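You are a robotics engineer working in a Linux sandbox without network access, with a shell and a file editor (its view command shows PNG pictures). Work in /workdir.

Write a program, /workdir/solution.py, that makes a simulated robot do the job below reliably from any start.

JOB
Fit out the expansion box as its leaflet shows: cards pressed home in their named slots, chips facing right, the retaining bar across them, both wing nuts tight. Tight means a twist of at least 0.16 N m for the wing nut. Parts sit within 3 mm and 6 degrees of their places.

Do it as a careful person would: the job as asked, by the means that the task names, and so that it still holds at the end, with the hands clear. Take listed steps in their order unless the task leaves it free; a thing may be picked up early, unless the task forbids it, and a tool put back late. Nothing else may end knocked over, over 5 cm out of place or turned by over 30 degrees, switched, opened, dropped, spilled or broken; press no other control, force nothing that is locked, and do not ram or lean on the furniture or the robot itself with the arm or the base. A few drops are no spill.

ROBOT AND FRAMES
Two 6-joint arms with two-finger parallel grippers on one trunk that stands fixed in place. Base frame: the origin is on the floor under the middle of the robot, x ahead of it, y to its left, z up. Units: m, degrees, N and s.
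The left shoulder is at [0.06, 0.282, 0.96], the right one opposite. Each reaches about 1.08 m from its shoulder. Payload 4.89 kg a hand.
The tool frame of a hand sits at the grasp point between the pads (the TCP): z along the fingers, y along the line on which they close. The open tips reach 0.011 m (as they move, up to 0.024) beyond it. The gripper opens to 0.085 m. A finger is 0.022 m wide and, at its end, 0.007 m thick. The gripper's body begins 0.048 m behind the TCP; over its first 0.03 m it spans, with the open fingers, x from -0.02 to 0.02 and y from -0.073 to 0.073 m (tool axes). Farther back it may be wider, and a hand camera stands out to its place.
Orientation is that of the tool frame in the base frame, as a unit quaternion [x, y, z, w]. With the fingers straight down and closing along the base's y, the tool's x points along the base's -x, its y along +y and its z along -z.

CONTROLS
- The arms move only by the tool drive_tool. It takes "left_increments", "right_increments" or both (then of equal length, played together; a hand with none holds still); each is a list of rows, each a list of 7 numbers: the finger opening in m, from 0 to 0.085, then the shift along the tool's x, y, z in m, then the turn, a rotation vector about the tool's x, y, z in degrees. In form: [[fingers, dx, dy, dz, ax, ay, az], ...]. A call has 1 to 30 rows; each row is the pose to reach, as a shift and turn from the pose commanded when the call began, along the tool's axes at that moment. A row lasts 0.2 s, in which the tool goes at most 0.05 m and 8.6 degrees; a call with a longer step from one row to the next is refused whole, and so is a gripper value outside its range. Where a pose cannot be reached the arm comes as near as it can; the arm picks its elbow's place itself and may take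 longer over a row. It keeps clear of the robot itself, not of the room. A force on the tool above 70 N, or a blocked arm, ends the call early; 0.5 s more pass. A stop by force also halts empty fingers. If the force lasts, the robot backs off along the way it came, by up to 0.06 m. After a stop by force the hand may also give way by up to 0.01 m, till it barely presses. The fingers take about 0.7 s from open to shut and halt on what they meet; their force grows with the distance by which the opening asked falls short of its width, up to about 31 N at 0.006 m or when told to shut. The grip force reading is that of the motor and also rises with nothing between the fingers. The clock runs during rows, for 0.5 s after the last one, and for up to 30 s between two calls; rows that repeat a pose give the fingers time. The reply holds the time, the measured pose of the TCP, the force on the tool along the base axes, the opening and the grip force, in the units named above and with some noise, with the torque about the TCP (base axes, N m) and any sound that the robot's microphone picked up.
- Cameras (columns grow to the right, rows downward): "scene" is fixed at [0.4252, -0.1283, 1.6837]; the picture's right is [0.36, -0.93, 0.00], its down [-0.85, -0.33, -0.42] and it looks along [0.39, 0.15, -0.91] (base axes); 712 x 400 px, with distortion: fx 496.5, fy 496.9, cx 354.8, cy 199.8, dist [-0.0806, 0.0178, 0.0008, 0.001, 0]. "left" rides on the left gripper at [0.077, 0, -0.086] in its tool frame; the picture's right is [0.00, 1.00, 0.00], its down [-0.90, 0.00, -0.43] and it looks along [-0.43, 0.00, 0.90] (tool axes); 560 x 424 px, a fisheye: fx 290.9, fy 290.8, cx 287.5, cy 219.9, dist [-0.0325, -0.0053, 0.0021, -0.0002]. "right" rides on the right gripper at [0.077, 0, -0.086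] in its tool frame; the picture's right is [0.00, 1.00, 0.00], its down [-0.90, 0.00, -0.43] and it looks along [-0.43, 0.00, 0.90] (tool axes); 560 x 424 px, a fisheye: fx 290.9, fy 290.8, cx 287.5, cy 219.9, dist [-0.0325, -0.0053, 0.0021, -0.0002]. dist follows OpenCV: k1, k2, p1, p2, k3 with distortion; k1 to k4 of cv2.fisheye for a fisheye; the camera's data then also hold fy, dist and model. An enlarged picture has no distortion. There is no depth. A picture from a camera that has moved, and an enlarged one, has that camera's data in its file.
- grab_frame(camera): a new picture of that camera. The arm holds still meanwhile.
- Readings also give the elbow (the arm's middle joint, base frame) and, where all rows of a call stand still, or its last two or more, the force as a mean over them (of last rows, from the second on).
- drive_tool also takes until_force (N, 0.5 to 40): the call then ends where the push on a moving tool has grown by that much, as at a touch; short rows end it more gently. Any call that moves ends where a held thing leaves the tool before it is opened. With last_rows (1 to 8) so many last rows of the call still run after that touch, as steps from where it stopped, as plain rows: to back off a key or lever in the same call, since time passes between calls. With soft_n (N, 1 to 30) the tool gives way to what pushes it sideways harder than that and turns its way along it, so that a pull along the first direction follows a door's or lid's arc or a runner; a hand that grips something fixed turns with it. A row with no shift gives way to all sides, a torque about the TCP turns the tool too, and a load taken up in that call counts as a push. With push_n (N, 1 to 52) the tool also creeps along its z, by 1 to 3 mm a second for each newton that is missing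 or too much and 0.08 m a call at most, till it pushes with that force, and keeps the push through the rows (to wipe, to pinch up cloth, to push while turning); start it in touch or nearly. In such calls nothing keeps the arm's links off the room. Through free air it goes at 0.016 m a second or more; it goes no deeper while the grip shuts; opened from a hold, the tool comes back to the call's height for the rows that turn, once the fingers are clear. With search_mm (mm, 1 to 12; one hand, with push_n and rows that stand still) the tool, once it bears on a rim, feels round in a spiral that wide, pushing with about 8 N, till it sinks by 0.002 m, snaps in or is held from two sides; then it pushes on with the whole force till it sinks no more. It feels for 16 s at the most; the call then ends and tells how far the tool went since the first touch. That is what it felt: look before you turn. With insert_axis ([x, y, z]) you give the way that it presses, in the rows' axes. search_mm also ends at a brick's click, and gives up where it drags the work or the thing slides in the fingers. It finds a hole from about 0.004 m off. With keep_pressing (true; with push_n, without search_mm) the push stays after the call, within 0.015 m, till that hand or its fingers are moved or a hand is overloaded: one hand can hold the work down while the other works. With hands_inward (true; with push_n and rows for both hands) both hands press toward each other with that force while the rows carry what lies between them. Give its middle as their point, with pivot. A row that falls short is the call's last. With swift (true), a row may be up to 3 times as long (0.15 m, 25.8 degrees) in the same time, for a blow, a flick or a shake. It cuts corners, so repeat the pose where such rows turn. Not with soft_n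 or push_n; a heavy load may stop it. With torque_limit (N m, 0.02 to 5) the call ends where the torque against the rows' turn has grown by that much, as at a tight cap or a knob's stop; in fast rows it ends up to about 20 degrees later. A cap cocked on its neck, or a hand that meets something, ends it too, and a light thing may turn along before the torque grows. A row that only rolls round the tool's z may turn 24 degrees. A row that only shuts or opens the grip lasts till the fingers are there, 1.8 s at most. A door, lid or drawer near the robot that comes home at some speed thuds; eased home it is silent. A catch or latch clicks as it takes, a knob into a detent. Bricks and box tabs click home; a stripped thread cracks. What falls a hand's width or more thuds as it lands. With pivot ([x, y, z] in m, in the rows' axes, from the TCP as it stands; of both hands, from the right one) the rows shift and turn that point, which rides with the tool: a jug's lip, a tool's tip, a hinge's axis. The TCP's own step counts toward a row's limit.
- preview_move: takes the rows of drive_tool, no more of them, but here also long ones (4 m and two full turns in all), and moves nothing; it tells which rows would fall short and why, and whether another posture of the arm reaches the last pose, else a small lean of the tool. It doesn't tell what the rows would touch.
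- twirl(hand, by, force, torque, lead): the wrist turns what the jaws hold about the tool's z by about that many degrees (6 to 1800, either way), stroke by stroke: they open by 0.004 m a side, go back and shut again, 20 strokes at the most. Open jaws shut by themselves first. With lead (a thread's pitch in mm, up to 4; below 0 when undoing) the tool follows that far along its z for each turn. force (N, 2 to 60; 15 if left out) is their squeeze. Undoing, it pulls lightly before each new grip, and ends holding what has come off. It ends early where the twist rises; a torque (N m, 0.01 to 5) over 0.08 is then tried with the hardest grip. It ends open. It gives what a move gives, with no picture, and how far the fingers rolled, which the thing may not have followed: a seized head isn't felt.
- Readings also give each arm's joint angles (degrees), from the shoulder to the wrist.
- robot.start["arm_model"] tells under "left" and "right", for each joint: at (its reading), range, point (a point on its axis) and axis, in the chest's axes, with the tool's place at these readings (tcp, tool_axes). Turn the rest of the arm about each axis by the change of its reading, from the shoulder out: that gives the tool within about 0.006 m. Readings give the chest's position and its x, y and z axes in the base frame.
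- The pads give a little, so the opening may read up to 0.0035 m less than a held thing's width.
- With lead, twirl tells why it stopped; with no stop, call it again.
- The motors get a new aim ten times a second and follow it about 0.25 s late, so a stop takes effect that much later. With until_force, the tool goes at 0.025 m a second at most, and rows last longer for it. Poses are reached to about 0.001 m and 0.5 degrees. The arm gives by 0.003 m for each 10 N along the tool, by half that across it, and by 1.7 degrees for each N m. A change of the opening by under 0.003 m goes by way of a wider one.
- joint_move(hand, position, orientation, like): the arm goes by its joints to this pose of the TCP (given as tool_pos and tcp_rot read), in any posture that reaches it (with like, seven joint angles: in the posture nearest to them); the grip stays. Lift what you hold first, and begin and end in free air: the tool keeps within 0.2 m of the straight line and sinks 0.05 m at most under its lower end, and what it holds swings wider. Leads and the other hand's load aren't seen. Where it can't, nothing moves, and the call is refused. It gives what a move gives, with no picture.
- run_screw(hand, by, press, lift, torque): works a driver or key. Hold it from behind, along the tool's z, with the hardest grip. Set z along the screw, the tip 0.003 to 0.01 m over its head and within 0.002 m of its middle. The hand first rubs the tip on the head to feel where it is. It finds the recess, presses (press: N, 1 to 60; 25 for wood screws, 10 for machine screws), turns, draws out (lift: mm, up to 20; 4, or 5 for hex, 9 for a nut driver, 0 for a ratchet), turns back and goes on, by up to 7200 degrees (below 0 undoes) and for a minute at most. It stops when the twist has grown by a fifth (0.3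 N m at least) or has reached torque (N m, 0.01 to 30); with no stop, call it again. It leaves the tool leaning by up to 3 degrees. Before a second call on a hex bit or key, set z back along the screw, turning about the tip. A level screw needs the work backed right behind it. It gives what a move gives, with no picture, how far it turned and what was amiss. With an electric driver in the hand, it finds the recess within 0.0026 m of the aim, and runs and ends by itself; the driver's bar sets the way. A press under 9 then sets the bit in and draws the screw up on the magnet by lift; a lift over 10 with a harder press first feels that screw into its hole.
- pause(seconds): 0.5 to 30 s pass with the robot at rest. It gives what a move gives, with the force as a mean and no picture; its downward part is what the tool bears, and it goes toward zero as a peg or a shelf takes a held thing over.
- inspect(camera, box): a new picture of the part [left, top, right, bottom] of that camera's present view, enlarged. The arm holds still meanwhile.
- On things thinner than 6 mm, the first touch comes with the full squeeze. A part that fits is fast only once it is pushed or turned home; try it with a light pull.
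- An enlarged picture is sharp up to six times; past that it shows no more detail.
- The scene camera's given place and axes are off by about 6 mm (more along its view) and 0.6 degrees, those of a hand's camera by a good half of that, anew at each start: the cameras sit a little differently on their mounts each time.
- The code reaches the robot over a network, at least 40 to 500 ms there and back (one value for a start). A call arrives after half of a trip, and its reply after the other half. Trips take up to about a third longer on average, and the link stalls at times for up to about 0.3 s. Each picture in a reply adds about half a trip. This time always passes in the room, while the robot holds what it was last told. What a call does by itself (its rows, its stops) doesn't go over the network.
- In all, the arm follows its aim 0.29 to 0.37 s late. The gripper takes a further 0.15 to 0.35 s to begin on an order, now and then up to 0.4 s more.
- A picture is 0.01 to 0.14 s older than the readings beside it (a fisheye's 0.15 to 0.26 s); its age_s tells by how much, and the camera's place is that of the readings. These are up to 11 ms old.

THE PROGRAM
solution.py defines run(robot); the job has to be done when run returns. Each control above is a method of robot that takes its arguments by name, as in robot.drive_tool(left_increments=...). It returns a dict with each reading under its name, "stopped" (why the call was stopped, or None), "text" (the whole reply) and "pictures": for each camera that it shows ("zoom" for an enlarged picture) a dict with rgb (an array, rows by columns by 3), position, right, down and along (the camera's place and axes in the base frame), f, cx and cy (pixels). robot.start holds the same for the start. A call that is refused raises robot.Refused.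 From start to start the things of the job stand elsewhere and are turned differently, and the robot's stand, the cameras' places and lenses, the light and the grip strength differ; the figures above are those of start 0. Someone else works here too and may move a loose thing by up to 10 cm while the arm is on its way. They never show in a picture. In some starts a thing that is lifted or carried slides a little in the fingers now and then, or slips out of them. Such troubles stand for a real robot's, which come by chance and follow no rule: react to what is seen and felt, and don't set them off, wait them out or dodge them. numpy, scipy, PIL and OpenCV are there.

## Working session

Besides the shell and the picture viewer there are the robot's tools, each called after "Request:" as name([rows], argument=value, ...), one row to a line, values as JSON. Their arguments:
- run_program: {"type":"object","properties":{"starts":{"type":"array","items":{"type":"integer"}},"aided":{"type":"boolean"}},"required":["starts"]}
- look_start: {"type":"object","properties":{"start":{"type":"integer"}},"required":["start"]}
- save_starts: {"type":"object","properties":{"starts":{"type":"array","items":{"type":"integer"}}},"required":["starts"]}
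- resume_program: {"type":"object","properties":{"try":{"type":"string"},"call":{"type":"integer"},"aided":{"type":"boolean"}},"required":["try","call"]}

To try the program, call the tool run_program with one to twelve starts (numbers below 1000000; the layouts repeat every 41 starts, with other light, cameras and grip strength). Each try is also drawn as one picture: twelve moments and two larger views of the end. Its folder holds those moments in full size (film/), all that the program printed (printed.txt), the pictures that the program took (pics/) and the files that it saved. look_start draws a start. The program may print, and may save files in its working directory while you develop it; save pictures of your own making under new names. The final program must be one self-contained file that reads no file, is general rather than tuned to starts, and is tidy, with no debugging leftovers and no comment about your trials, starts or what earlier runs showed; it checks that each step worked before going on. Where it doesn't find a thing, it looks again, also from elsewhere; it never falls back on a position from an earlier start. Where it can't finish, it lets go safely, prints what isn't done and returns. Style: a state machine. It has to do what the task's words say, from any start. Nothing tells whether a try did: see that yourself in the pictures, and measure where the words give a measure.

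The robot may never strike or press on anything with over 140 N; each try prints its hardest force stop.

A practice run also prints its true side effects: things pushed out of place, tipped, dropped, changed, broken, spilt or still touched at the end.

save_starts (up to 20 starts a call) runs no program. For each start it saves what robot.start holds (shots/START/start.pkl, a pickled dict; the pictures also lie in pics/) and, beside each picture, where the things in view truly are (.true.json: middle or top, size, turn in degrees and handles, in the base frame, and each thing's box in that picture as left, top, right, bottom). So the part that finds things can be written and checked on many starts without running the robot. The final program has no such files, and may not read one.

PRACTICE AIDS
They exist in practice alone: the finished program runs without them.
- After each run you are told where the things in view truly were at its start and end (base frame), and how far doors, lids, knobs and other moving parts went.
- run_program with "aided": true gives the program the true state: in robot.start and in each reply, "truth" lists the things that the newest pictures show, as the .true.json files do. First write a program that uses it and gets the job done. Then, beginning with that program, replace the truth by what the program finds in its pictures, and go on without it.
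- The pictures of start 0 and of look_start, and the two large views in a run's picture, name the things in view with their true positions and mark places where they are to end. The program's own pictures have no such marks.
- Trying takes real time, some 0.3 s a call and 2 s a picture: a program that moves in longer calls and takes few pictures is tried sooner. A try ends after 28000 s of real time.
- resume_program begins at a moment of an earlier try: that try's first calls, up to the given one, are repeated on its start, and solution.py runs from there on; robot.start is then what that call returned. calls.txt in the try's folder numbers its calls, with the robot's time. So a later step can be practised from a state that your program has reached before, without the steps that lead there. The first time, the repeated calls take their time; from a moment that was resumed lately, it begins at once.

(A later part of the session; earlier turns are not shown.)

```bash
cd /workdir/dev && cat src/j_job.py; cat z_dev.py; cat build.sh
```

```text
# -------------------------------------------------------------------------------------- the job

TIGHT = 0.24            # N m, measured at rest; the job asks for 0.16
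WING_PLAY = 28.0        # how far the wings lag behind the fingers that push them
NUDGES = [(0, 0), (0, 0), (0, 1), (0, -1), (1, 0), (-1, 0)]    # ways to shift the aim after so many misses
IN_PLACE = 0.0028
TRIES = 12


class Job(Planner):
    """The state machine. Each state is a method that returns the next one, or None at the end."""

    def __init__(self, robot):
        super().__init__(robot)
        self.first_views = [View(arm, arm.lens) for arm in self.arms]
        self.part = self.parts[0]
        self.tries = 0

    def run(self):
        state = self.find_box
        while state:
            try:
                state = state()
            except Trouble as trouble:
                print(trouble)
                state = self.recover

    def find_box(self):
        sightings = sorted((option for view in self.first_views for option in hunt_box(view)[:1]),
                           key=lambda option: option[0])
        points = [place[:3, 3] for _, place in sightings] + [0.75 * direction(yaw) for yaw in (0, 40, -40)]
        self.arm = self.nearest_arm(points[0])
        self.park(self.arm.partner)
        for point in points:
            self.box = self.box_near(np.r_[point[:2], TABLE_HEIGHT + RIM])
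            if self.box is not None:
                return self.survey
        raise Trouble("the box is not to be found")

    def survey(self):
        self.park(self.arm.partner)
        views = self.leaflet_views(self.arm, 0.55 - 0.04 * (self.tries % 3))
        self.fence_off(views)
        for arm in (self.arm, self.arm.partner):
            if norm(self.box[:3, 3] - arm.shoulder) < 1.0:
                self.calibrate(arm)
        self.fence_off(views)
        return self.take_stock

    def take_stock(self):
        """Finds all parts before any is moved, so that the hands know what is in their way."""
        for part in self.parts:
            if part.origin is None:
                self.find(part)
        return self.find_part

    def find(self, part):
        part.pose = self.search(part)
        if part.pose is not None:
            part.lost = None
            if part.origin is None:
                part.origin = part.pose
                if len(part.shape.stand) and abs(part.pose[2, 3] - self.table - part.shape.rest) < 0.003:
                    self.stands.append((part.pose, part.shape.stand))

    def next_part(self):
        self.part.seated, self.part.done, self.tries = True, True, 0
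        print(f"the {self.part.name} is in place")
        self.part = next((part for part in self.parts if not part.done), None)
        return self.find_part if self.part else self.finish

    def find_part(self):
        part = self.part
        if part.pose is None:
            self.find(part)
        if part.pose is None:
            self.tries += 2
            raise Trouble(f"the {part.name} is not to be found")
        return self.next_part if part.shape is not NUT and self.offset() <= IN_PLACE else self.pick

    def take(self, arm, grasp, place):
        """From a little way off, slides the fingers round a part that has this pose, and grips it."""
        part, tool, start = self.part, place @ grasp.tool, arm.aim
        arm.settle(backed(tool, APPROACH - 0.01), UP * tip_depth(grasp.opening))
        arrived = arm.feel((APPROACH - 0.01) * tool[:3, 2])
        if not arrived and put(inv(tool), arm.tool[:3, 3])[2] > -0.003:
            arm.move(backed(arm.tool, 0.001), rest=1)
            arrived = True
        if arrived:
            arm.grip(0)
        if not arrived or abs(arm.width - grasp.width) > (0.003 if grasp.width > 0.007 else 0.005):
            part.failed.append(grasp)
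            arm.grip(grasp.opening)
            arm.move(backed(arm.aim, APPROACH), start, step=0.015)
            return False
        arm.load, arm.grasp, arm.held, arm.slipped = part, grasp, inv(grasp.tool), False
        return True

    def pick(self):
        part = self.part
        arm, grasp = self.choose_grasp(part)
        self.travel(self.calibrate(arm), backed(part.pose @ grasp.tool, APPROACH), grasp.opening)
        spread = (0.004, 0.004, 0.0005, 0.3, 0.5, 6 if part.shape is NUT else 2) if tilt(part.pose) < 4 \
            else (0.002, 0.002, 0.002, 1, 1, 1)
        seen = self.measure(arm, part, part.pose, spread)
        if seen is None or not self.take(arm, grasp, seen):
            part.go_missing(part.pose)
            raise Trouble(f"the {part.name} is not where it was" if seen is None else f"the {part.name} was not gripped")
        part.pose = seen
        if part.shape is CARD and grasp.firm and self.offset() < 0.015 and part.misses % 3:
            return self.press_card
        arm.shift(UP * 0.024, step=0.008, rest=0)
        arm.shift(UP * (part.shape.lift - 0.024), step=0.025, rest=0)
        return self.carry

    def hand_over(self):
        """The other hand takes the part, for this one cannot set it in as it holds it."""
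        giver, taker, part = self.arm, self.arm.partner, self.part
        self.tries += 1
        if self.tries > TRIES:
            return self.give_up
        self.park(taker)
        place, grasp = self.choose_meeting(giver)
        self.travel(giver, place @ inv(giver.held))
        self.travel(taker, backed(place @ grasp.tool, 2 * APPROACH), grasp.opening)
        if self.measure_held(giver, [taker.view(put(place, part.shape.points))] if taker.calibrated else []) > 0.005:
            return self.hand_over
        if not self.take(taker, grasp, giver.tool @ giver.held):
            raise Trouble(f"the {taker.name} hand did not get hold of the {part.name}")
        giver.load, self.arm = None, taker
        giver.grip(giver.grasp.opening)
        giver.move(backed(giver.aim, 2 * APPROACH), step=0.015, rest=0)
        self.park(giver)
        return self.carry

    def carry(self):
        """Brings the part to just over its place, measuring both the box and the part as it is held."""
        arm, part = self.arm, self.part
        ease, seat = self.best_seat(arm, part, arm.hold(), self.obstacles())
        if ease == -np.inf:
            return self.hand_over
        self.park(arm.partner)
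        nudge = np.multiply(NUDGES[part.misses % len(NUDGES)], 0.0009)
        seat = pose((*nudge, 0)) @ inv(self.box) @ seat
        over = shifted(self.box @ seat @ inv(arm.held), UP * (part.shape.entry + 0.02))
        self.travel(arm, self.raised(arm, over, arm.width, arm.cargo()))
        if not self.measure_box(arm):
            raise Trouble("the box has moved")
        for _ in range(4):
            steady = self.measure_held(arm) < 0.0012
            tool = shifted(self.box @ seat @ inv(arm.held), UP * (part.shape.entry + 0.005))
            nose = put(arm.held, UP * part.shape.solids[:, 0, 2].min())
            near = norm(put(tool, nose) - put(arm.tool, nose)) < 0.003
            if not near:
                arm.move(shifted(tool, UP * (arm.aim[2, 3] - tool[2, 3])), tool, step=0.015, rest=1)
            arm.settle(tool, nose)
            if near and steady:
                break
        return {CARD: self.press_card, BAR: self.lower_bar, NUT: self.start_nut}[part.shape]

    def height_left(self):
        """How far the held part still is above its place."""
        return (self.arm.tool @ self.arm.held - self.box @ self.part.seat)[2, 3]

    def missed(self, reason):
        self.part.misses += 1
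        return Trouble(f"the {self.part.name} {reason}")

    def let_go(self, arm, extra=0.008):
        arm.load, place = None, arm.tool @ arm.held
        arm.grip(arm.width + extra)
        arm.shift(UP * 0.04, step=0.015)
        return place

    def press_card(self):
        arm, card = self.arm, self.part
        arm.heard = ""
        arm.feel(UP * (0.013 - self.height_left()), force=10)
        if self.height_left() > 0.03:
            raise self.missed("missed its guides")
        for force in (12, 12 + 4 * min(card.misses, 3)):
            arm.shift(-UP * (self.height_left() + 0.012), step=0.003, rest=1, until_force=force)
            if arm.heard:
                break
        card.pose = self.let_go(arm)
        return self.check_seat

    def lower_bar(self):
        arm, bar = self.arm, self.part
        arm.feel(UP * (0.001 - self.height_left()), step=0.003)
        arm.shift(UP * 0.001, rest=1)
        self.measure_held(arm)
        ends = put(arm.tool @ arm.held, [(x, 0, 0) for x in POST_X])[:, 2] - self.table - BAR_HOME
        if ends.max() > BAR.entry - 0.004:
            raise self.missed("missed a stud")
        bar.pose = self.let_go(arm)
        return self.check_seat

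    def offset(self):
        """How far any corner of the part, as last seen, is from where it belongs."""
        part = self.part
        points = corners(part.shape.solids[:2])
        return min(norm(put(part.pose, points) - put(self.box @ part.seat @ level((0, 0, 0), yaw), points), axis=1).max()
                   for yaw in part.shape.turns)

    def check_seat(self):
        seen = self.seen_in_box(self.arm, self.part, 0.008)
        if seen is None:
            self.part.go_missing(self.part.pose)
        else:
            self.part.pose = seen
        if seen is None or self.offset() > IN_PLACE:
            raise self.missed("does not sit in its place")
        return self.next_part

    def start_nut(self):
        """Turns the nut onto its thread, and makes sure with a light pull before letting go."""
        arm, nut = self.arm, self.part
        arm.shift(-UP * 0.012, step=0.002, rest=0, until_force=2.5)
        arm.shift(-UP * 0.0012, rest=1)
        axis = (arm.tool @ arm.held)[:3, 3]
        arm.move(*(turned(arm.aim, axis, UP * yaw) for yaw in np.linspace(0, NUT.sweep[-1], 13)[1:]))
        arm.shift(UP * 0.004, step=0.002, rest=3)
        if arm.force[2] > -1.5:
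            raise self.missed("did not take its thread")
        arm.shift(-UP * 0.003, rest=1)
        nut.pose = self.let_go(arm)
        nut.seated = True
        return self.run_nut_down

    def run_nut_down(self):
        """Pushes the wings round, half a turn at a stroke, until the nut bears and then is tight."""
        nut = self.part
        point = put(self.box, nut.seat[:3, 3]) + UP * 0.003
        options = [option for arm in self.arms for option in self.spinners(arm, point)]
        if not options:
            raise Trouble(f"no hand reaches the {nut.name}")
        arm = self.calibrate(max(options, key=lambda option: option[0])[1])
        self.look_at(arm, point, 0.18)
        self.measure_box(arm)
        point = put(self.box, nut.seat[:3, 3]) + UP * 0.003
        seen = self.measure(arm, nut, level(point, heading(nut.pose[:3, 0])), (0.0015, 0.0015, 0.005, 0, 0, 90))
        if seen is None or norm((seen[:3, 3] - point)[:2]) > 0.003:
            nut.go_missing(nut.pose)
            raise Trouble(f"the {nut.name} is not on its stud")
        nut.pose = seen
        middle = max(self.spinners(arm, point), key=lambda option: option[0])[2]
        wings = heading(middle[:3, 0]) - heading(seen[:3, 0])
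        roll = (wings + STROKE) % 180 - STROKE
        target = middle @ level((0, 0, 0), roll)
        self.travel(arm, shifted(target, UP * 0.03), AROUND)
        arm.settle(shifted(target, UP * 0.03), UP * tip_depth(STRADDLE))
        if not arm.feel(-UP * 0.03):
            raise Trouble(f"the fingers met the {nut.name}")
        for _ in range(20):
            arm.grip(STRADDLE)
            if arm.width > STRADDLE + 0.004:
                raise Trouble(f"the fingers are askew on the {nut.name}")
            tight = arm.roll(STROKE - roll, torque_limit=0.12) and self.tighten(arm)
            arm.grip(AROUND)
            if tight:
                arm.shift(UP * 0.04)
                return self.next_part
            reached = turn_of(inv(middle) @ arm.aim)[2]
            roll = (reached - WING_PLAY + STROKE + 2) % 180 - STROKE - 2
            arm.roll(roll - reached, middle @ level((0, 0, 0), roll))
        raise Trouble(f"the {nut.name} does not come tight")

    def twist(self, arm):
        """The twist that the fingers put on the nut, once it has come to rest."""
        readings = []
        for seconds in (1.5, 0.5, 0.5, 0.5, 0.5):
            arm.wait(seconds)
            readings.append(-arm.moment @ arm.tool[:3, 2])
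            if np.mean(readings) < TIGHT - 0.04:
                break
        return np.mean(readings)

    def tighten(self, arm):
        """Turns on in small steps while the nut bears. Returns whether it is tight."""
        for attempt in range(12):
            twist = self.twist(arm)
            if twist >= TIGHT:
                print(f"the {self.part.name} is tight at {twist:.2f} N m")
                return True
            step = np.clip((TIGHT - twist) * 80, 4, 12)
            if twist < 0.05 and attempt > 2 or arm.posture(arm.aim).roll + step > ROLL_RANGE:
                break
            arm.drive([arm.aim @ level((0, 0, 0), step * share) for share in (0.25, 0.5, 0.75, 1)])
        return False

    def recover(self):
        self.tries += 1
        for arm in self.arms:
            arm.wait()
            if arm.load and arm.has_lost_hold():
                arm.load.go_missing(arm.tool @ arm.held)
                arm.load = None
                arm.grip(0.02)
        if self.tries > TRIES or self.part is None:
            return self.give_up if self.tries < TRIES + 6 else None
        if self.box is None:
            return self.find_box
        if not any(arm.calibrated for arm in self.arms):
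            return self.survey
        if self.arm.load:
            return self.carry
        if self.part.seated:
            return self.run_nut_down
        return self.take_stock

    def give_up(self):
        """Puts down what is still in a hand, as near as can be to where it came from."""
        for arm in self.arms:
            if arm.load:
                self.park(arm.partner)
                back = arm.load.origin @ inv(arm.held)
                if not arm.grasp.firm:
                    back[:3, :3] = arm.aim[:3, :3]
                self.travel(arm, self.within_reach(arm, self.raised(arm, back, arm.width, arm.cargo()), LEAST_SLACK, 0.012))
                arm.feel(-UP * (put(arm.aim, arm.cargo())[:, 2].min() - self.table + 0.005))
                self.let_go(arm)
        return self.finish

    def finish(self):
        for arm in self.arms:
            self.park(arm)


def run(robot):
    job = Job(robot)
    job.run()
    left = [part.name for part in job.parts if not part.done]
    print("not done: " + ", ".join(left) if left else "the expansion box is fitted out")


# ================= dev: logging only
import pickle, traceback, time, sys, zlib
np.set_printoptions(precision=1, suppress=True, linewidth=200, floatmode='fixed')
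CUR=[None]; LOG=[]; FITS=[]; TR={'now':[]}; CLOCK=[0,0]; JOB=[None]; VERBOSE=False; STOP=None; SKIP=()
DEV=open('dev.txt','w')
def say(*a): print(f'{CLOCK[0]:.0f}s c{CLOCK[1]}',*a,file=DEV,flush=True)
P=print
def print(*a,**k):
    if k: P(*a,**k)
    else: say(*a)
class Spy:
    def __init__(s,r): s.r=r; s.start=r.start; s.Refused=r.Refused; s.take(r.start)
    def take(s,rep):
        CLOCK[0]=rep.get('time_s',CLOCK[0])
        if rep.get('truth') is not None: TR['now']=rep['truth']
        if rep.get('stopped') and 'as much as was asked' not in rep['stopped'] and 'amount asked' not in rep['stopped']: say('stopped:',rep['stopped'])
        for l in rep['text'].splitlines():
            if 'short by' in l or 'out of reach' in l: say(l,rep['left_joint angles'],rep['right_joint angles'])
            if l.startswith('heard') and l.strip() not in('heard: snap','heard: pop'): say(l)
    def __getattr__(s,n):
        def f(**k):
            CLOCK[1]+=1; rep=getattr(s.r,n)(**k); s.take(rep); return rep
        return f
def chain():
    return [f.name for f in traceback.extract_stack() if f.name not in('<module>','run','_vinit','chain','_locate','<listcomp>','<genexpr>')][-6:]
_vi=View.__init__
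def _vinit(self,arm,picture):
    _vi(self,arm,picture); j=JOB[0]; self.n=len(LOG); self.truth=TR['now']
    LOG.append(dict(tag=chain(),part=j and j.part and j.part.name,hand=arm.name,pic=dict(picture),tool=arm.tool,width=arm.width,truth=TR['now'],clock=list(CLOCK),
        held=arm.held if arm.load else None,hands=self.hands,mount=arm.mount,balance=arm.balance,box=j and j.box,backdrop=j and j.backdrop))
View.__init__=_vinit
def who(model):
    if model is BOX: return 'expansion box',None
    for p in JOB[0].parts:
        if p.model is model: return ('wing nut' if p.shape is NUT else p.name),p.shape
    p=CUR[0]
    if p.shape.loose is model: return ('wing nut' if p.shape is NUT else p.name),p.shape
    return '?',None
def versus(name,shape,place,truth):
    ts=[t for t in truth if t['name']==name]
    if not ts: return ''
    c=put(place,{None:(0,-.0085,.06),CARD:(0,0,-.043),BAR:(0,0,-.004),NUT:(0,0,.0083)}[shape])
    t=min(ts,key=lambda t:norm(c-t['centre'])); dy=(heading(place[:3,0])-t['yaw']+90)%180-90
    return f"err {(c-t['centre'])*1000} yaw {dy:.1f} tilt {np.degrees(np.arccos(np.clip(place[2,2],-1,1))):.1f}/{t['tilt']}", norm(c-t['centre'])>.002 or abs(dy)>(4 if shape is NUT else 1.6) and t['tilt']<10
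_loc=locate
def _locate(views,model,guess,spread,blockers=()):
    place,share=_loc(views,model,guess,spread,blockers); name,shape=who(model); ch=chain()
    FITS.append(dict(views=[v.n for v in views],name=name,guess=guess,spread=spread,blockers=blockers,place=place,share=share,tag=ch,tools=[v.tool for v in views],mount=views[0].arm.mount))
    FITS[-1]['loose']=bool(shape and model is shape.loose)
    if 'calibrate_camera' in ch or 'rated' in ch: return place,share
    v=versus(name,shape,place,views[-1].truth); d=inv(guess)@place
    if VERBOSE or share<model.trust+.04*(len(views)==1) or v and v[1] and 'side_views' not in ch or norm(d[:3,3])>.004 and 'measure_held' in ch:
        say(f'fit{len(FITS)-1} v{views[-1].n}','/'.join(ch[-3:]),views[0].arm.name,name,f'share {share:.2f}','moved',d[:3,3]*1000,turn_of(d),v and v[0])
    return place,share
locate=_locate
_ll=locate_loose
def locate_loose(clues,shape,point,blockers,table):
    t0=time.time(); share,place=_ll(clues,shape,point,blockers,table); name=who(shape.loose)[0]; v=versus(name,shape,place,clues[-1].view.truth)
    FITS.append(dict(FITS[-1],place=place,share=share,guess=pose(point)))
    say(f'LOOSE fit{len(FITS)-1} v{clues[0].view.n}-{clues[-1].view.n}',name,f'share {share:.2f} at',point*1000,v and v[0],f'{time.time()-t0:.0f}s')
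    return share,place
def desc(g): return f'{"firm" if g.firm else "makeshift"} w{g.width*1000:.0f} at {put(g.tool,UP*tip_depth(g.width))*1000} lean {180-tilt(g.tool):.0f}'
NOTURN=False; DROP=None
class DJob(Job):
    def run_nut_down(self):
        return self.next_part if NOTURN else Job.run_nut_down(self)
    def choose_grasp(self,part):
        CUR[0]=part; t0=time.time(); arm,g=Job.choose_grasp(self,part)
        if not g.firm or part.misses or tilt(part.pose)>4 or tilt(g.tool)<155 or time.time()-t0>8: say('grasp',part.name,arm.name,desc(g),f'world lean {180-tilt(part.pose@g.tool):.0f} {time.time()-t0:.0f}s')
        return arm,g
    def choose_meeting(self,giver):
        t0=time.time(); place,g=Job.choose_meeting(self,giver); say('meeting',place[:3,3]*1000,f'tilt {tilt(place):.0f}',desc(g),f'gap {hand_gap(giver.hold(),g)*1000:.0f} {time.time()-t0:.0f}s'); return place,g
    def take(self,arm,grasp,place):
        ok=Job.take(self,arm,grasp,place)
        if not ok or not grasp.firm: say('take',ok,f'width {arm.width*1000:.1f}/{grasp.width*1000:.1f}',arm.force)
        return ok
    def carry(self):
        arm,part=self.arm,self.part
        if DROP and DROP(part) and not getattr(part,'dropped',0):
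            part.dropped=1; rng=np.random.default_rng(int(abs(self.box[0,3]*1e6)+len(LOG)))
            seat=self.best_seat(arm,part,arm.hold(),self.obstacles())[1]; seat=self.box@part.seat if seat is None else seat
            goal=self.raised(arm,seat@inv(arm.held),arm.width,arm.cargo()); rows=[]
            old=arm.drive; arm.drive=lambda tools,**k: rows.extend(tools)
            self.travel(arm,goal); del arm.drive
            k=int(rng.uniform(0,1)*len(rows)); arm.drive(rows[:k+1]); arm.opening=arm.width+.006; arm.drive([arm.aim]); part.go_missing(arm.tool@arm.held); arm.load=None
            raise Trouble('DROPPED on purpose')
        return Job.carry(self)
    def search(self,part):
        CUR[0]=part; place=Job.search(self,part)
        if place is None: say('NOT FOUND',part.name,[t for t in TR['now'] if t['name'] in part.name])
        return place
    def give_up(self):
        if not GALLERY or self.part is None or any(a.load for a in self.arms): return Job.give_up(self)
        say('SKIPPED',self.part.name); self.part.done=True; self.part.lost=None; self.tries=0; self.part=next((p for p in self.parts if not p.done),None)
        return self.find_part if self.part else self.finish
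GALLERY=False
def run(robot):
    job=DJob(Spy(robot)); JOB[0]=job; state=job.find_box; t0=time.time(); n=0
    for p in job.parts:
        if p.name in SKIP: p.done=True
    job.part=next(p for p in job.parts if not p.done)
    try:
        while state:
            if VERBOSE or state.__name__ not in('find_part','pick','carry','press_card','lower_bar','check_seat','next_part','start_nut','run_nut_down','recover','take_stock'): say(state.__name__,job.part and job.part.name,job.arm.name)
            CUR[0]=job.part
            if STOP and STOP(job,state): break
            try: state=state()
            except Trouble as t: say('TROUBLE',state.__name__,t); n+=1; state=job.recover
    except Exception as e: traceback.print_exc(file=DEV); DEV.flush(); P('CRASH',repr(e))
    finally:
        P(n,'troubles; left:',[p.name for p in job.parts if not p.done],CLOCK,len(LOG),'views',f'{time.time()-t0:.0f}s real')
        pickle.dump((LOG,FITS),open('log.pkl','wb'))
#!/bin/bash
# build.sh            -> the final file;  build.sh dev ['extra line'] -> with the logging tail
cd /workdir/dev/src
if [ -n "$1" ]; then cat [a-p]_*.py ../z_dev.py > /workdir/solution.py; echo "$2" >> /workdir/solution.py; else cat [a-p]_*.py > /workdir/solution.py; fi
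python3 -m py_compile /workdir/solution.py && wc -l /workdir/solution.py
```

```bash
cd /workdir/dev && cat off.py real.py sv.py ed.py t13.py; ls ../runs | tail -20; df -h /workdir | tail -1
```

```text
"offline harness: load the sources, make Views out of logs"
import glob,os,pickle,types,time,sys
SRC=sorted(os.path.basename(p) for p in glob.glob('/workdir/dev/src/[a-p]_*.py'))
for n in SRC: exec(compile(open('/workdir/dev/src/'+n).read(),n,'exec'))
from PIL import Image, ImageDraw
from geo import stack
np.set_printoptions(precision=4,suppress=True,linewidth=170)
class FArm:
    def __init__(s,name): s.name=name
def load(run):
    return pickle.load(open((glob.glob(f'/workdir/runs/{run}/log.pkl')+glob.glob(f'/workdir/runs/{run}_*/log.pkl'))[0],'rb'))
def mk(e):
    a=FArm(e['hand']); a.tool=e['tool']; a.width=e['width']; a.mount=e['mount']; a.balance=e['balance']; a.partner=a; v=View(a,e['pic']); v.e=e; v.hands=e.get('hands',v.hands); return v
def tr(e,name): return [t for t in e['truth'] if t['name']==name]
def tbox(L,e=None):
    for x in ([e] if e else [])+L:
        t=tr(x,'expansion box')
        if t: return level((*t[0]['centre'][:2],.74),t[0]['yaw'])@pose((0,.0085,0))
def tpose(t,shape):
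    c=np.array(t['centre'],float); return level(c+UP*{CARD:.043,BAR:.004,NUT:-.0083}[shape],t['yaw'])
def draw(v,pts=(),scale=1,label='',col='magenta',im=None):
    if im is None:
        im=Image.fromarray(np.clip(v.image,0,255).astype(np.uint8)); im=im.resize((int(im.width*scale),int(im.height*scale)),Image.LANCZOS)
    d=ImageDraw.Draw(im)
    if len(pts):
        for u in (v.pixels(pts)+.5)*scale: d.rectangle([u[0]-.6,u[1]-.6,u[0]+.4,u[1]+.4],fill=col)
    d.text((3,3),label,fill='cyan'); return im
def sheet(ims,cols=3,name='a'):
    w=max(i.width for i in ims); h=max(i.height for i in ims); S=Image.new('RGB',(w*min(cols,len(ims)),h*((len(ims)+cols-1)//cols)))
    for k,i in enumerate(ims): S.paste(i,(k%cols*w,k//cols*h))
    S.save(f'/workdir/view/{name}.png')
def model_of(name,loose=False):
    if loose: return LOOSE_BAR if 'bar' in name else LOOSE_NUT if 'nut' in name else LOOSE_CARD
    return BOX if 'box' in name else BAR_MODEL if 'bar' in name else NUT_MODEL if 'nut' in name else card_model(COLOURS[name.split()[0]])
def fakejob(L,n):
    "a Job with the state of view n, roughly"
    import lay
    j=Job(types.SimpleNamespace(start=lay.start(0))); e=L[n]; j.box=e['box']; j.backdrop=e['backdrop']; return j
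from off import *
def realjob(run,n=-1):
    "a Job rebuilt from a log: box, fence; parts from the truth"
    L,F=load(run); import lay
    j=Job(types.SimpleNamespace(start=lay.start(0))); e=L[n]; j.box=e['box']
    lv=[x for x in L if 'leaflet_views' in x['tag']][:3]; last={x['hand']:x for x in L}
    vs=[mk(dict(x,mount=last[x['hand']]['mount'])) for x in lv]; j.fence_off([vs[1],vs[0],vs[2]])
    for a in j.arms: a.calibrated=True
    T=lay.layout(int(run.split('start')[1])%41); j.T=T
    nuts=list(T['wing nut'])
    for p in j.parts:
        t=nuts.pop() if p.shape is NUT else T[p.name][0]
        p.pose=p.origin=tpose(t,p.shape)
        if len(p.shape.stand): j.stands.append((p.pose,p.shape.stand))
    return j,L
"sv.py run v12 f30 ... : views, or fits drawn on their last view"
from off import *
L,F=load(sys.argv[1]); ims=[]; sc=float(os.environ.get('S',.75))
for a in sys.argv[2:]:
    if a[0]=='v': e=L[int(a[1:])]; ims.append(draw(mk(e),(),sc,a+' '+'/'.join(e['tag'][-3:-1])))
    else:
        f=F[int(a[1:])]; v=mk(L[f['views'][-1]]); v.arm.mount=f['mount']; m=model_of(f['name'],f.get('loose'))
        ims.append(draw(v,put(f['place'],visible(v,m,f['place'],f['blockers'])[:,0]),sc,f"{a} {f['name']} {f['share']:.2f}"))
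sheet(ims,int(os.environ.get('C',3)))
def sub(f,a,b,n=1):
    f='/workdir/dev/'+(f if '/' in f or f.startswith('z_') or f=='off.py' else 'src/'+f)
    s=open(f).read(); assert s.count(a)>=1,(f,a); assert n==0 or s.count(a)==n,(f,a,s.count(a)); open(f,'w').write(s.replace(a,b))
def cut(f,a,b,new):
    "replace from a up to (not including) b"
    f='/workdir/dev/'+(f if '/' in f or f.startswith('z_') or f=='off.py' else 'src/'+f)
    s=open(f).read(); assert s.count(a)==1,(f,a,s.count(a)); i=s.index(a); j=s.index(b,i+1) if b else len(s); open(f,'w').write(s[:i]+new+s[j:])
"planner on random lying poses"
from real import *
j,L=realjob(sys.argv[1]); kind=sys.argv[2]; N=int(sys.argv[3]); rng=np.random.default_rng(1)
def desc(g): return f'{"firm" if g.firm else "make"} w{g.width*1000:.0f} at {(put(g.tool,UP*tip_depth(g.width))*1000).round()} lean {180-tilt(g.tool):.0f}'
k={'card':2,'bar':5,'edge':5,'nut':6,'up':6}[kind]
for p in j.parts[:k]: p.seated=True
p=j.parts[k]; j.part=p; low=j.obstacles(but=p); n=0
while n<N:
    R={'card':pose(turn=(0,rng.choice([87,-87]),0)),'bar':np.eye(4),'edge':pose(turn=(90,0,0)),'nut':pose(turn=(122,0,0)),'up':np.eye(4)}[kind]
    P=level(put(j.wall,(rng.uniform(-.4,.4),rng.uniform(-.38,-.08),0)),rng.uniform(0,360))@R; pts=put(P,shell(p.shape.solids)); P[2,3]+=j.table-pts[:,2].min()+(.002 if kind=='nut' else 0); pts=put(P,shell(p.shape.solids))
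    d=np.sqrt(((pts[:,None,:2]-low[::3,:2])**2).sum(2).min())
    if d<.004 or d>.06 or distance(put(inv(j.backdrop[0][0]),pts),j.backdrop[0][1],1)<.002 or put(inv(j.backdrop[0][0]),pts)[:,1].max()>0 or distance(put(inv(j.box),pts),[block(.11,.06,1)],1)<0: continue
    n+=1; p.pose=P; t0=time.time()
    for a in j.arms: a.load=None
    try: arm,g=j.choose_grasp(p)
    except Trouble as e: print(f'd {d:.3f}',P[:2,3],'NO GRASP'); continue
    s=f'd {d:.3f} {P[:2,3].round(2)} {arm.name[0]} {desc(g)} wl {180-tilt(P@g.tool):.0f} {time.time()-t0:.0f}s'
    for step in range(3):
        arm.load,arm.grasp,arm.held=p,g,inv(g.tool); arm.partner.load=None
        if j.best_seat(arm,p,g,j.obstacles())[0]>-np.inf: break
        t0=time.time()
        try: place,g2=j.choose_meeting(arm)
        except Trouble: s+=' NO MEETING'; break
        s+=f' -> {desc(g2)} gap {hand_gap(g,g2)*1000:.0f} at {(put(place,p.shape.middle)-j.box[:3,3]).round(2)} {time.time()-t0:.0f}s'; g=g2; arm=arm.partner
    print(s,flush=True)
030_start31
030_start4
030_start7
030_start8
031_start13
031_start14
031_start15
031_start3
032_start11
032_start12
032_start16
032_start20
032_start3
032_start37
032_start5
032_start9
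033_start11
033_start3
033_start5
033_start6
/dev/vda        252G  8.3G   73G  11% /
```

```bash
cd /workdir && cat runs/033_start3/dev.txt | cut -c1-260; echo; cat runs/033_start6/dev.txt | cut -c1-260
```

```text
0s c0 find_box memory card left
10s c6 survey memory card left
186s c120 heard: thud
186s c120 TROUBLE carry DROPPED on purpose
195s c129 the memory card is in place
220s c145 TROUBLE carry DROPPED on purpose
237s c159 LOOSE fit31 v40-42 video card share 0.89 at [804.4 -57.6 759.7] err [-0.4 -0.3  0.1] yaw -0.3 tilt 70.4/70 9s
237s c159 grasp video card right makeshift w16 at [-6.0  6.9 -8.0] lean 90 world lean 22 1s
264s c171 take True width 16.0/16.0 [ 0.1 -0.1 -0.0]
267s c173 hand_over video card right
267s c173 meeting [807.4 -46.0 915.4] tilt 135 makeshift w4 at [  0.0   0.0 -54.0] lean 180 gap 18 1s
290s c188 take True width 5.4/4.5 [-1.3  0.9 -0.2]
297s c191 hand_over video card left
297s c191 meeting [747.6 -48.8 961.1] tilt 105 firm w12 at [  0.0  12.5 -29.7] lean 30 gap 18 1s
342s c219 fit39 v52 carry/measure_held/measure left video card share 0.42 moved [  0.2   0.7 -17.6] [-0.9  0.1  0.0] err [ -0.4  -0.5 -17.5] yaw -0.6 tilt 1.1/0
342s c219 fit40 v52 carry/measure_held/measure right video card share 0.66 moved [  0.3  -4.7 -14.5] [-3.8 -0.2 -0.0] err [ -8.0   0.1 -14.2] yaw -0.6 tilt 4.0/0
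349s c225 fit42 v54 carry/measure_held/measure left video card share 0.46 moved [-0.5  5.3 -2.0] [1.3 0.2 0.3] err [ -0.6   0.3 -16.4] yaw -0.2 tilt 1.0/4
349s c225 fit43 v54 carry/measure_held/measure right video card share 0.70 moved [-0.4 -4.1 -0.1] [-1.8  0.1  0.5] err [-12.2   1.5 -14.4] yaw -0.0 tilt 2.1/4
362s c237 fit45 v56 carry/measure_held/measure left video card share 0.41 moved [-0.0  6.8 -1.7] [-0.1 -0.4 -0.1] err [ -4.6   1.0 -17.3] yaw 0.3 tilt 0.6/6
362s c237 fit46 v56 carry/measure_held/measure right video card share 0.72 moved [ 0.1 -7.4  2.8] [-1.7 -0.3  0.1] err [-20.0   2.7 -12.8] yaw 0.6 tilt 1.6/6
391s c259 fit48 v59 check_seat/seen_in_box/read_card right video card share 0.41 moved [ 2.6 -3.1 -3.1] [-2.3  0.3  0.7] err [-15.9   2.7 -13.9] yaw -1.0 tilt 2.3/33
391s c259 TROUBLE check_seat the video card does not sit in its place
401s c268 fit50 v62 search/seen_in_box/read_card right video card share 0.48 moved [  3.0  -7.1 -31.1] [10.9  3.8  0.7] err [ -9.8   4.3 -23.7] yaw -0.7 tilt 11.5/33
414s c280 LOOSE fit58 v64-66 video card share 0.94 at [821.3  34.9 757.9] err [-0.3  0.3  0.7] yaw -0.6 tilt 32.5/33 7s
414s c280 grasp video card left firm w12 at [ -0.0  -0.0 -33.0] lean 0 world lean 32 1s
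488s c330 the video card is in place
515s c346 heard: thud
515s c346 TROUBLE carry DROPPED on purpose
516s c347 heard: thud, thud
554s c369 NOT FOUND sound card [{'name': 'sound card', 'centre': [0.824, -0.267, 0.005], 'size': [0.012, 0.11, 0.086], 'yaw': -136.0, 'tilt': 88, 'foot_top_z': [-0.002, 0.012]}]
554s c369 TROUBLE find_part the sound card is not to be found
599s c393 NOT FOUND sound card [{'name': 'sound card', 'centre': [0.824, -0.267, 0.005], 'size': [0.012, 0.11, 0.086], 'yaw': -136.0, 'tilt': 88, 'foot_top_z': [-0.002, 0.012]}]
599s c393 TROUBLE find_part the sound card is not to be found
644s c417 NOT FOUND sound card [{'name': 'sound card', 'centre': [0.824, -0.267, 0.005], 'size': [0.012, 0.11, 0.086], 'yaw': -136.0, 'tilt': 88, 'foot_top_z': [-0.002, 0.012]}]
644s c417 TROUBLE find_part the sound card is not to be found
647s c419 give_up sound card left
647s c419 SKIPPED sound card
673s c436 TROUBLE carry DROPPED on purpose
688s c450 LOOSE fit76 v97-99 disk card share 0.97 at [819.7 -79.9 763.9] err [-0.0  0.4  0.3] yaw -0.5 tilt 50.9/51 8s
688s c450 grasp disk card right makeshift w53 at [-3.9  0.0 -9.9] lean 45 world lean 36 1s
714s c461 take True width 54.2/53.4 [ 0.5 -0.3  1.8]
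717s c463 hand_over disk card right
717s c463 meeting [777.3 -36.4 978.5] tilt 60 makeshift w4 at [  0.0 -31.0 -50.0] lean 90 gap 18 1s
742s c478 take True width 5.5/4.5 [-0.9  0.3 -0.0]
748s c481 hand_over disk card left
748s c481 meeting [807.5 -45.9 994.0] tilt 45 firm w12 at [  0.0   0.0 -33.0] lean 0 gap 18 1s
813s c523 the disk card is in place
840s c538 TROUBLE carry DROPPED on purpose
852s c547 fit89 v116 search/seen_in_box/read_card right printer card share 0.44 moved [ -2.2  -9.6 -20.6] [8.3 1.3 1.4] err [  1.6   3.9 -18.6] yaw 0.8 tilt 8.4/16
866s c559 LOOSE fit97 v118-120 printer card share 1.00 at [805.9 -67.4 757.7] err [-0.2  0.5  1.0] yaw -0.5 tilt 16.3/16 8s
866s c559 grasp printer card right firm w12 at [ -0.0  -1.2 -21.9] lean 5 world lean 11 2s
924s c598 the printer card is in place
951s c615 TROUBLE carry DROPPED on purpose
967s c630 LOOSE fit114 v132-134 retaining bar share 0.62 at [755.6 176.6 749.9] err [-0.0  0.0  0.8] yaw -0.2 tilt 2.6/0 4s
1025s c674 the retaining bar is in place
1068s c704 the left wing nut is in place
1124s c745 the right wing nut is in place
1124s c745 finish None left

0s c0 find_box memory card left
13s c4 survey memory card right
153s c91 heard: thud
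153s c91 TROUBLE carry DROPPED on purpose
169s c105 LOOSE fit22 v30-32 memory card share 0.92 at [ 230.5 -720.6  786.9] err [ 0.3 -0.1 -0.1] yaw -0.6 tilt 180.0/180 8s
169s c105 TROUBLE pick no hand can grasp the memory card
182s c107 TROUBLE pick no hand can grasp the memory card
184s c109 TROUBLE pick no hand can grasp the memory card
186s c111 TROUBLE pick no hand can grasp the memory card
189s c113 TROUBLE pick no hand can grasp the memory card
191s c115 TROUBLE pick no hand can grasp the memory card
194s c117 TROUBLE pick no hand can grasp the memory card
196s c119 give_up memory card right
196s c119 SKIPPED memory card
226s c135 heard: thud
226s c135 TROUBLE carry DROPPED on purpose
244s c149 LOOSE fit31 v35-37 video card share 0.90 at [ 493.2 -517.9  760.5] err [0.0 0.1 0.4] yaw -0.6 tilt 75.5/76 9s
244s c149 grasp video card right makeshift w16 at [-6.0  6.9 -8.0] lean 90 world lean 17 0s
272s c161 take True width 15.9/16.0 [ 0.3 -0.2  0.5]
275s c163 hand_over video card right
275s c163 meeting [ 509.1 -373.4  914.8] tilt 135 makeshift w4 at [  0.0   0.0 -54.0] lean 180 gap 18 1s
288s c168 hand_over video card right
293s c169 meeting [ 508.6 -374.1  921.3] tilt 133 makeshift w4 at [  0.0   0.0 -54.0] lean 180 gap 18 1s
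317s c183 take True width 5.8/4.5 [ 0.2  0.4 -0.0]
324s c186 hand_over video card left
324s c186 meeting [ 539.6 -240.3  960.2] tilt 105 firm w12 at [  0.0  12.5 -29.7] lean 30 gap 18 1s
373s c212 fit40 v47 carry/measure_held/measure left video card share 0.52 moved [ -0.5  -1.0 -15.0] [-0.8  0.0  0.7] err [ -0.8   1.7 -15.3] yaw 0.3 tilt 0.9/0
373s c212 fit41 v47 carry/measure_held/measure right video card share 0.62 moved [ -0.2   0.4 -13.9] [-3.9 -0.1  0.2] err [ -1.8   2.2 -14.1] yaw -0.2 tilt 4.1/0
373s c213 fit42 v48 carry/measure_held/measure left video card share 0.51 moved [ -0.4  -0.4 -15.7] [-1.5  0.2  0.7] err [ -0.8   1.7 -16.0] yaw 0.2 tilt 1.7/0
373s c213 fit43 v48 carry/measure_held/measure right video card share 0.71 moved [ -0.3   7.0 -18.7] [-0.3 -0.1  0.3] err [  4.5  -4.8 -19.0] yaw -0.1 tilt 0.4/0
389s c225 fit45 v50 carry/measure_held/measure left video card share 0.54 moved [-0.2 -8.3  3.5] [-0.7  0.0  0.5] err [ -0.8   2.0 -15.7] yaw 0.3 tilt 0.8/0
389s c225 fit46 v50 carry/measure_held/measure right video card share 0.69 moved [-0.6 -1.2  0.3] [ 0.2 -0.3  0.6] err [  4.4  -3.9 -19.0] yaw 0.4 tilt 0.2/0
420s c246 fit48 v53 check_seat/seen_in_box/read_card right video card share 0.52 moved [ 3.8  2.9 -3.8] [ 2.1 -0.2 -0.2] err [ -0.2  -4.6 -13.1] yaw -0.6 tilt 2.2/27
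420s c246 TROUBLE check_seat the video card does not sit in its place
430s c255 fit50 v56 search/seen_in_box/read_card right video card share 0.42 moved [  1.8   9.6 -26.0] [-6.0  1.3 -0.2] err [  2.6  -3.2 -17.5] yaw -0.7 tilt 6.2/27
445s c267 LOOSE fit58 v58-60 video card share 1.01 at [ 563.8 -466.2  758.3] err [-0.6 -0.5  0.1] yaw -0.1 tilt 26.8/27 9s
445s c267 grasp video card right firm w12 at [  0.0  10.6 -30.7] lean 25 world lean 3 0s
505s c304 the video card is in place
505s c304 grasp sound card right makeshift w53 at [ 0.0 -0.0 -6.0] lean 0 world lean 1 1s
526s c316 take True width 54.2/53.4 [ 0.0 -0.1  0.1]
532s c320 heard: thud
532s c320 TROUBLE carry DROPPED on purpose
551s c334 LOOSE fit74 v72-74 sound card share 0.89 at [ 227.5 -809.8  747.7] err [-0.2  0.6 -0.1] yaw -0.1 tilt 67.1/67 7s
551s c334 grasp sound card right makeshift w53 at [  2.7  -0.0 -10.8] lean 60 world lean 8 0s
578s c346 take True width 53.9/53.4 [0.1 0.0 0.2]
580s c348 hand_over sound card right
580s c348 meeting [ 524.7 -527.2  989.1] tilt 47 makeshift w4 at [  0.0 -31.0 -50.0] lean 90 gap 18 1s
606s c361 take True width 5.8/4.5 [-2.2  0.7  0.2]
619s c365 hand_over sound card left
619s c365 meeting [ 509.1 -373.4  994.0] tilt 45 firm w12 at [  0.0   0.0 -33.0] lean 0 gap 18 2s
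700s c416 the sound card is in place
705s c419 fit85 v87 _run_code/pick/measure right disk card share 0.76 moved [-5.5 -0.2  0.1] [ 0.0 -0.1  0.4] err [ 2.4  1.6 -0.6] yaw 0.2 tilt 1.7/3
723s c431 heard: thud
723s c431 TROUBLE carry DROPPED on purpose
724s c432 heard: thud
733s c439 fit86 v89 search/examine_card/read_card right disk card share 0.26 moved [-0.5  1.1 -2.6] [ 2.5 -0.6  0.5] err [ 514.8 -244.8  733.2] yaw 88.4 tilt 2.6/88
749s c448 fit87 v92 search/examine_card/read_card right disk card share 0.33 moved [ 0.6 -4.0  0.1] [-3.1  1.2 -4.4] err [ 669.7 -144.6  738.3] yaw 89.3 tilt 3.3/88
753s c451 fit88 v93 search/examine_card/read_card right disk card share 0.23 moved [ 3.0  4.7 -0.6] [ 1.5  1.1 -3.7] err [ 645.8 -167.3  735.8] yaw 86.1 tilt 1.9/88
770s c463 LOOSE fit96 v95-97 disk card share 0.00 at [ 514.9 -489.8  807.5] err [ 634.9 -299.3  702.6] yaw 84.0 tilt 27.2/88 7s
785s c466 fit97 v98 search/examine_card/read_card right disk card share 0.21 moved [-5.0 -3.4 -1.5] [3.2 1.5 3.2] err [801.9  68.9 736.0] yaw 67.2 tilt 3.6/88
806s c478 LOOSE fit105 v100-102 disk card share 0.00 at [ -52.3 -915.0  747.1] err [ 115.7 -779.6  692.8] yaw 86.3 tilt 53.7/88 6s
818s c481 fit106 v103 search/examine_card/read_card right disk card share 0.10 moved [-0.9  9.6  0.7] [-2.3  1.9  1.8] err [ 180.8 -713.0  736.9] yaw -82.7 tilt 3.0/88
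833s c488 fit107 v105 search/examine_card/read_card right disk card share 0.41 moved [-4.0  1.7 -1.5] [2.1 1.6 4.0] err [810.1  31.8 735.8] yaw 84.1 tilt 2.6/88
833s c488 NOT FOUND disk card [{'name': 'disk card', 'centre': [-0.172, -0.154, 0.051], 'size': [0.012, 0.11, 0.086], 'yaw': 46.0, 'tilt': 88, 'foot_top_z': [0.044, 0.059]}]
833s c488 TROUBLE find_part the disk card is not to be found
847s c496 fit108 v107 search/examine_card/read_card right disk card share 0.24 moved [ 0.3 -0.0  2.3] [-3.9 -0.2  0.7] err [ 520.7 -238.1  739.0] yaw 89.5 tilt 3.9/88
875s c514 LOOSE fit116 v111-113 disk card share 0.00 at [ 514.7 -490.0  808.2] err [ 718.7 -306.4  678.7] yaw 14.6 tilt 88.8/88 5s
887s c517 fit117 v114 search/examine_card/read_card right disk card share 0.28 moved [-4.5 -1.3  1.2] [1.0 1.0 3.0] err [820.8  42.9 737.3] yaw 88.7 tilt 1.4/88
908s c529 LOOSE fit125 v116-118 disk card share 0.00 at [ -49.2 -912.3  745.7] err [ 108.9 -786.1  691.9] yaw -86.4 tilt 52.9/88 7s
921s c532 fit126 v119 search/examine_card/read_card right disk card share 0.46 moved [ 0.3 -0.2  1.2] [-3.8  2.0  2.2] err [ 265.5 -528.2  738.5] yaw 88.8 tilt 4.3/88
935s c538 fit127 v121 search/examine_card/read_card right disk card share 0.34 moved [-4.0  2.0  1.4] [-4.2 -1.2  4.8] err [820.7  52.7 737.9] yaw 73.9 tilt 4.4/88
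935s c538 NOT FOUND disk card [{'name': 'disk card', 'centre': [-0.172, -0.154, 0.051], 'size': [0.012, 0.11, 0.086], 'yaw': 46.0, 'tilt': 88, 'foot_top_z': [0.044, 0.059]}]
935s c538 TROUBLE find_part the disk card is not to be found
949s c546 fit128 v123 search/examine_card/read_card right disk card share 0.24 moved [-0.8 -0.0  1.7] [-3.6  0.2  1.6] err [ 519.9 -239.2  738.5] yaw 89.6 tilt 3.7/88
964s c555 fit129 v126 search/examine_card/read_card right disk card share 0.30 moved [ 2.4  3.7 -1.1] [-2.4  1.8 -4.0] err [ 664.1 -150.6  735.4] yaw 89.2 tilt 3.0/88
981s c567 LOOSE fit137 v128-130 disk card share 0.00 at [ 515.9 -491.4  808.0] err [ 686.9 -251.2  704.2] yaw 83.9 tilt 11.8/88 5s
993s c570 fit138 v131 search/examine_card/read_card right disk card share 0.26 moved [-5.4 -0.4 -0.8] [ 4.3 -1.5  2.0] err [796.2  86.4 735.5] yaw -43.5 tilt 4.5/88
998s c573 fit139 v132 search/examine_card/read_card right disk card share 0.36 moved [ 0.2 -2.3 -0.9] [1.6 1.0 1.3] err [811.5  16.6 735.6] yaw 89.3 tilt 1.9/88
1018s c585 LOOSE fit147 v134-136 disk card share 0.00 at [ -50.0 -912.9  746.0] err [ 118.7 -780.8  695.5] yaw 84.0 tilt 62.2/88 6s
1030s c588 fit148 v137 search/examine_card/read_card right disk card share 0.50 moved [-0.5  0.0 -1.1] [1.3 2.1 0.4] err [ 261.0 -532.2  734.5] yaw 89.1 tilt 2.5/88
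1043s c594 fit149 v139 search/examine_card/read_card right disk card share 0.32 moved [-2.4  2.3  1.8] [-1.3 -1.8  2.4] err [819.0  54.9 739.4] yaw 71.3 tilt 2.2/88
1043s c594 NOT FOUND disk card [{'name': 'disk card', 'centre': [-0.172, -0.154, 0.051], 'size': [0.012, 0.11, 0.086], 'yaw': 46.0, 'tilt': 88, 'foot_top_z': [0.044, 0.059]}]
1043s c594 TROUBLE find_part the disk card is not to be found
1046s c596 give_up disk card right
1046s c596 SKIPPED disk card
1070s c608 heard: thud
1070s c608 TROUBLE carry DROPPED on purpose
1091s c623 LOOSE fit158 v142-144 printer card share 0.84 at [ 388.3 -580.8  745.6] err [-0.3 -0.2 -1.0] yaw -0.6 tilt 121.7/122 7s
1091s c623 TROUBLE pick no hand can grasp the printer card
1102s c625 TROUBLE pick no hand can grasp the printer card
1104s c627 TROUBLE pick no hand can grasp the printer card
1107s c629 TROUBLE pick no hand can grasp the printer card
1109s c631 TROUBLE pick no hand can grasp the printer card
1112s c633 TROUBLE pick no hand can grasp the printer card
1114s c635 TROUBLE pick no hand can grasp the printer card
1117s c637 give_up printer card right
1117s c637 SKIPPED printer card
1142s c652 TROUBLE carry DROPPED on purpose
1160s c667 LOOSE fit167 v147-149 retaining bar share 0.52 at [ 595.2 -451.6  757.5] err [-23.5  -4.3   9.1] yaw -0.6 tilt 23.6/23 5s
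1174s c673 LOOSE fit175 v147-151 retaining bar share 0.53 at [ 595.2 -451.6  757.5] err [-16.6  -3.1   6.3] yaw -0.6 tilt 22.7/23 7s
1194s c682 LOOSE fit183 v152-154 retaining bar share 0.13 at [ 460.8 -564.7  756.1] err [-344.7 -228.0  128.8] yaw 62.4 tilt 60.2/23 4s
1212s c691 LOOSE fit191 v155-157 retaining bar share 0.59 at [ 704.5 -425.9  757.1] err [-30.8  -5.7  11.7] yaw -0.6 tilt 24.2/23 4s
1226s c697 LOOSE fit199 v155-159 retaining bar share 0.56 at [ 704.5 -425.9  757.1] err [-44.8  -8.3  16.9] yaw -0.6 tilt 23.2/23 8s
1241s c700 fit200 v160 search/examine_bar/measure right retaining bar share 0.72 moved [ 6.4 -1.0  0.6] [ 0.5 -0.3 -0.2] err [215.7  -7.4 -23.4] yaw 34.0 tilt 0.6/23
1244s c703 fit201 v161 search/examine_bar/measure right retaining bar share 0.50 moved [-16.0  -1.2  -0.8] [-1.0  1.0  1.2] err [ 25.7   3.9 -26.2] yaw 0.8 tilt 1.4/23
1260s c715 LOOSE fit209 v163-165 retaining bar share 0.61 at [ 653.9 -457.4  746.4] err [-6.1 -1.1  3.0] yaw -0.6 tilt 22.6/23 5s
1275s c721 LOOSE fit217 v163-167 retaining bar share 0.65 at [ 653.9 -457.4  746.4] err [-6.2 -1.2  3.0] yaw -0.6 tilt 22.8/23 8s
1275s c721 grasp retaining bar right firm w20 at [ -7.5   0.0 -10.3] lean 20 world lean 11 0s
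1290s c724 fit218 v168 _run_code/pick/measure right retaining bar share 0.71 moved [-0.7 -0.2  1.4] [0.0 0.7 0.0] err [-5.2 -0.5  4.0] yaw -0.4 tilt 22.2/23
1310s c740 fit221 v171 carry/measure_held/measure left retaining bar share 0.90 moved [-5.6  0.2 -0.3] [-0.1 -0.4  0.4] err [ 0.4 -0.6 -0.5] yaw 0.1 tilt 0.6/1
1337s c760 the retaining bar is in place
1390s c795 the left wing nut is in place
1440s c826 the right wing nut is in place
1440s c826 finish None right
```

```bash
cd /workdir/dev && S=0.7 python3 sv.py 033_start3 f39 f40 f43 f45 f46 v53
```

```text
(no output)
```

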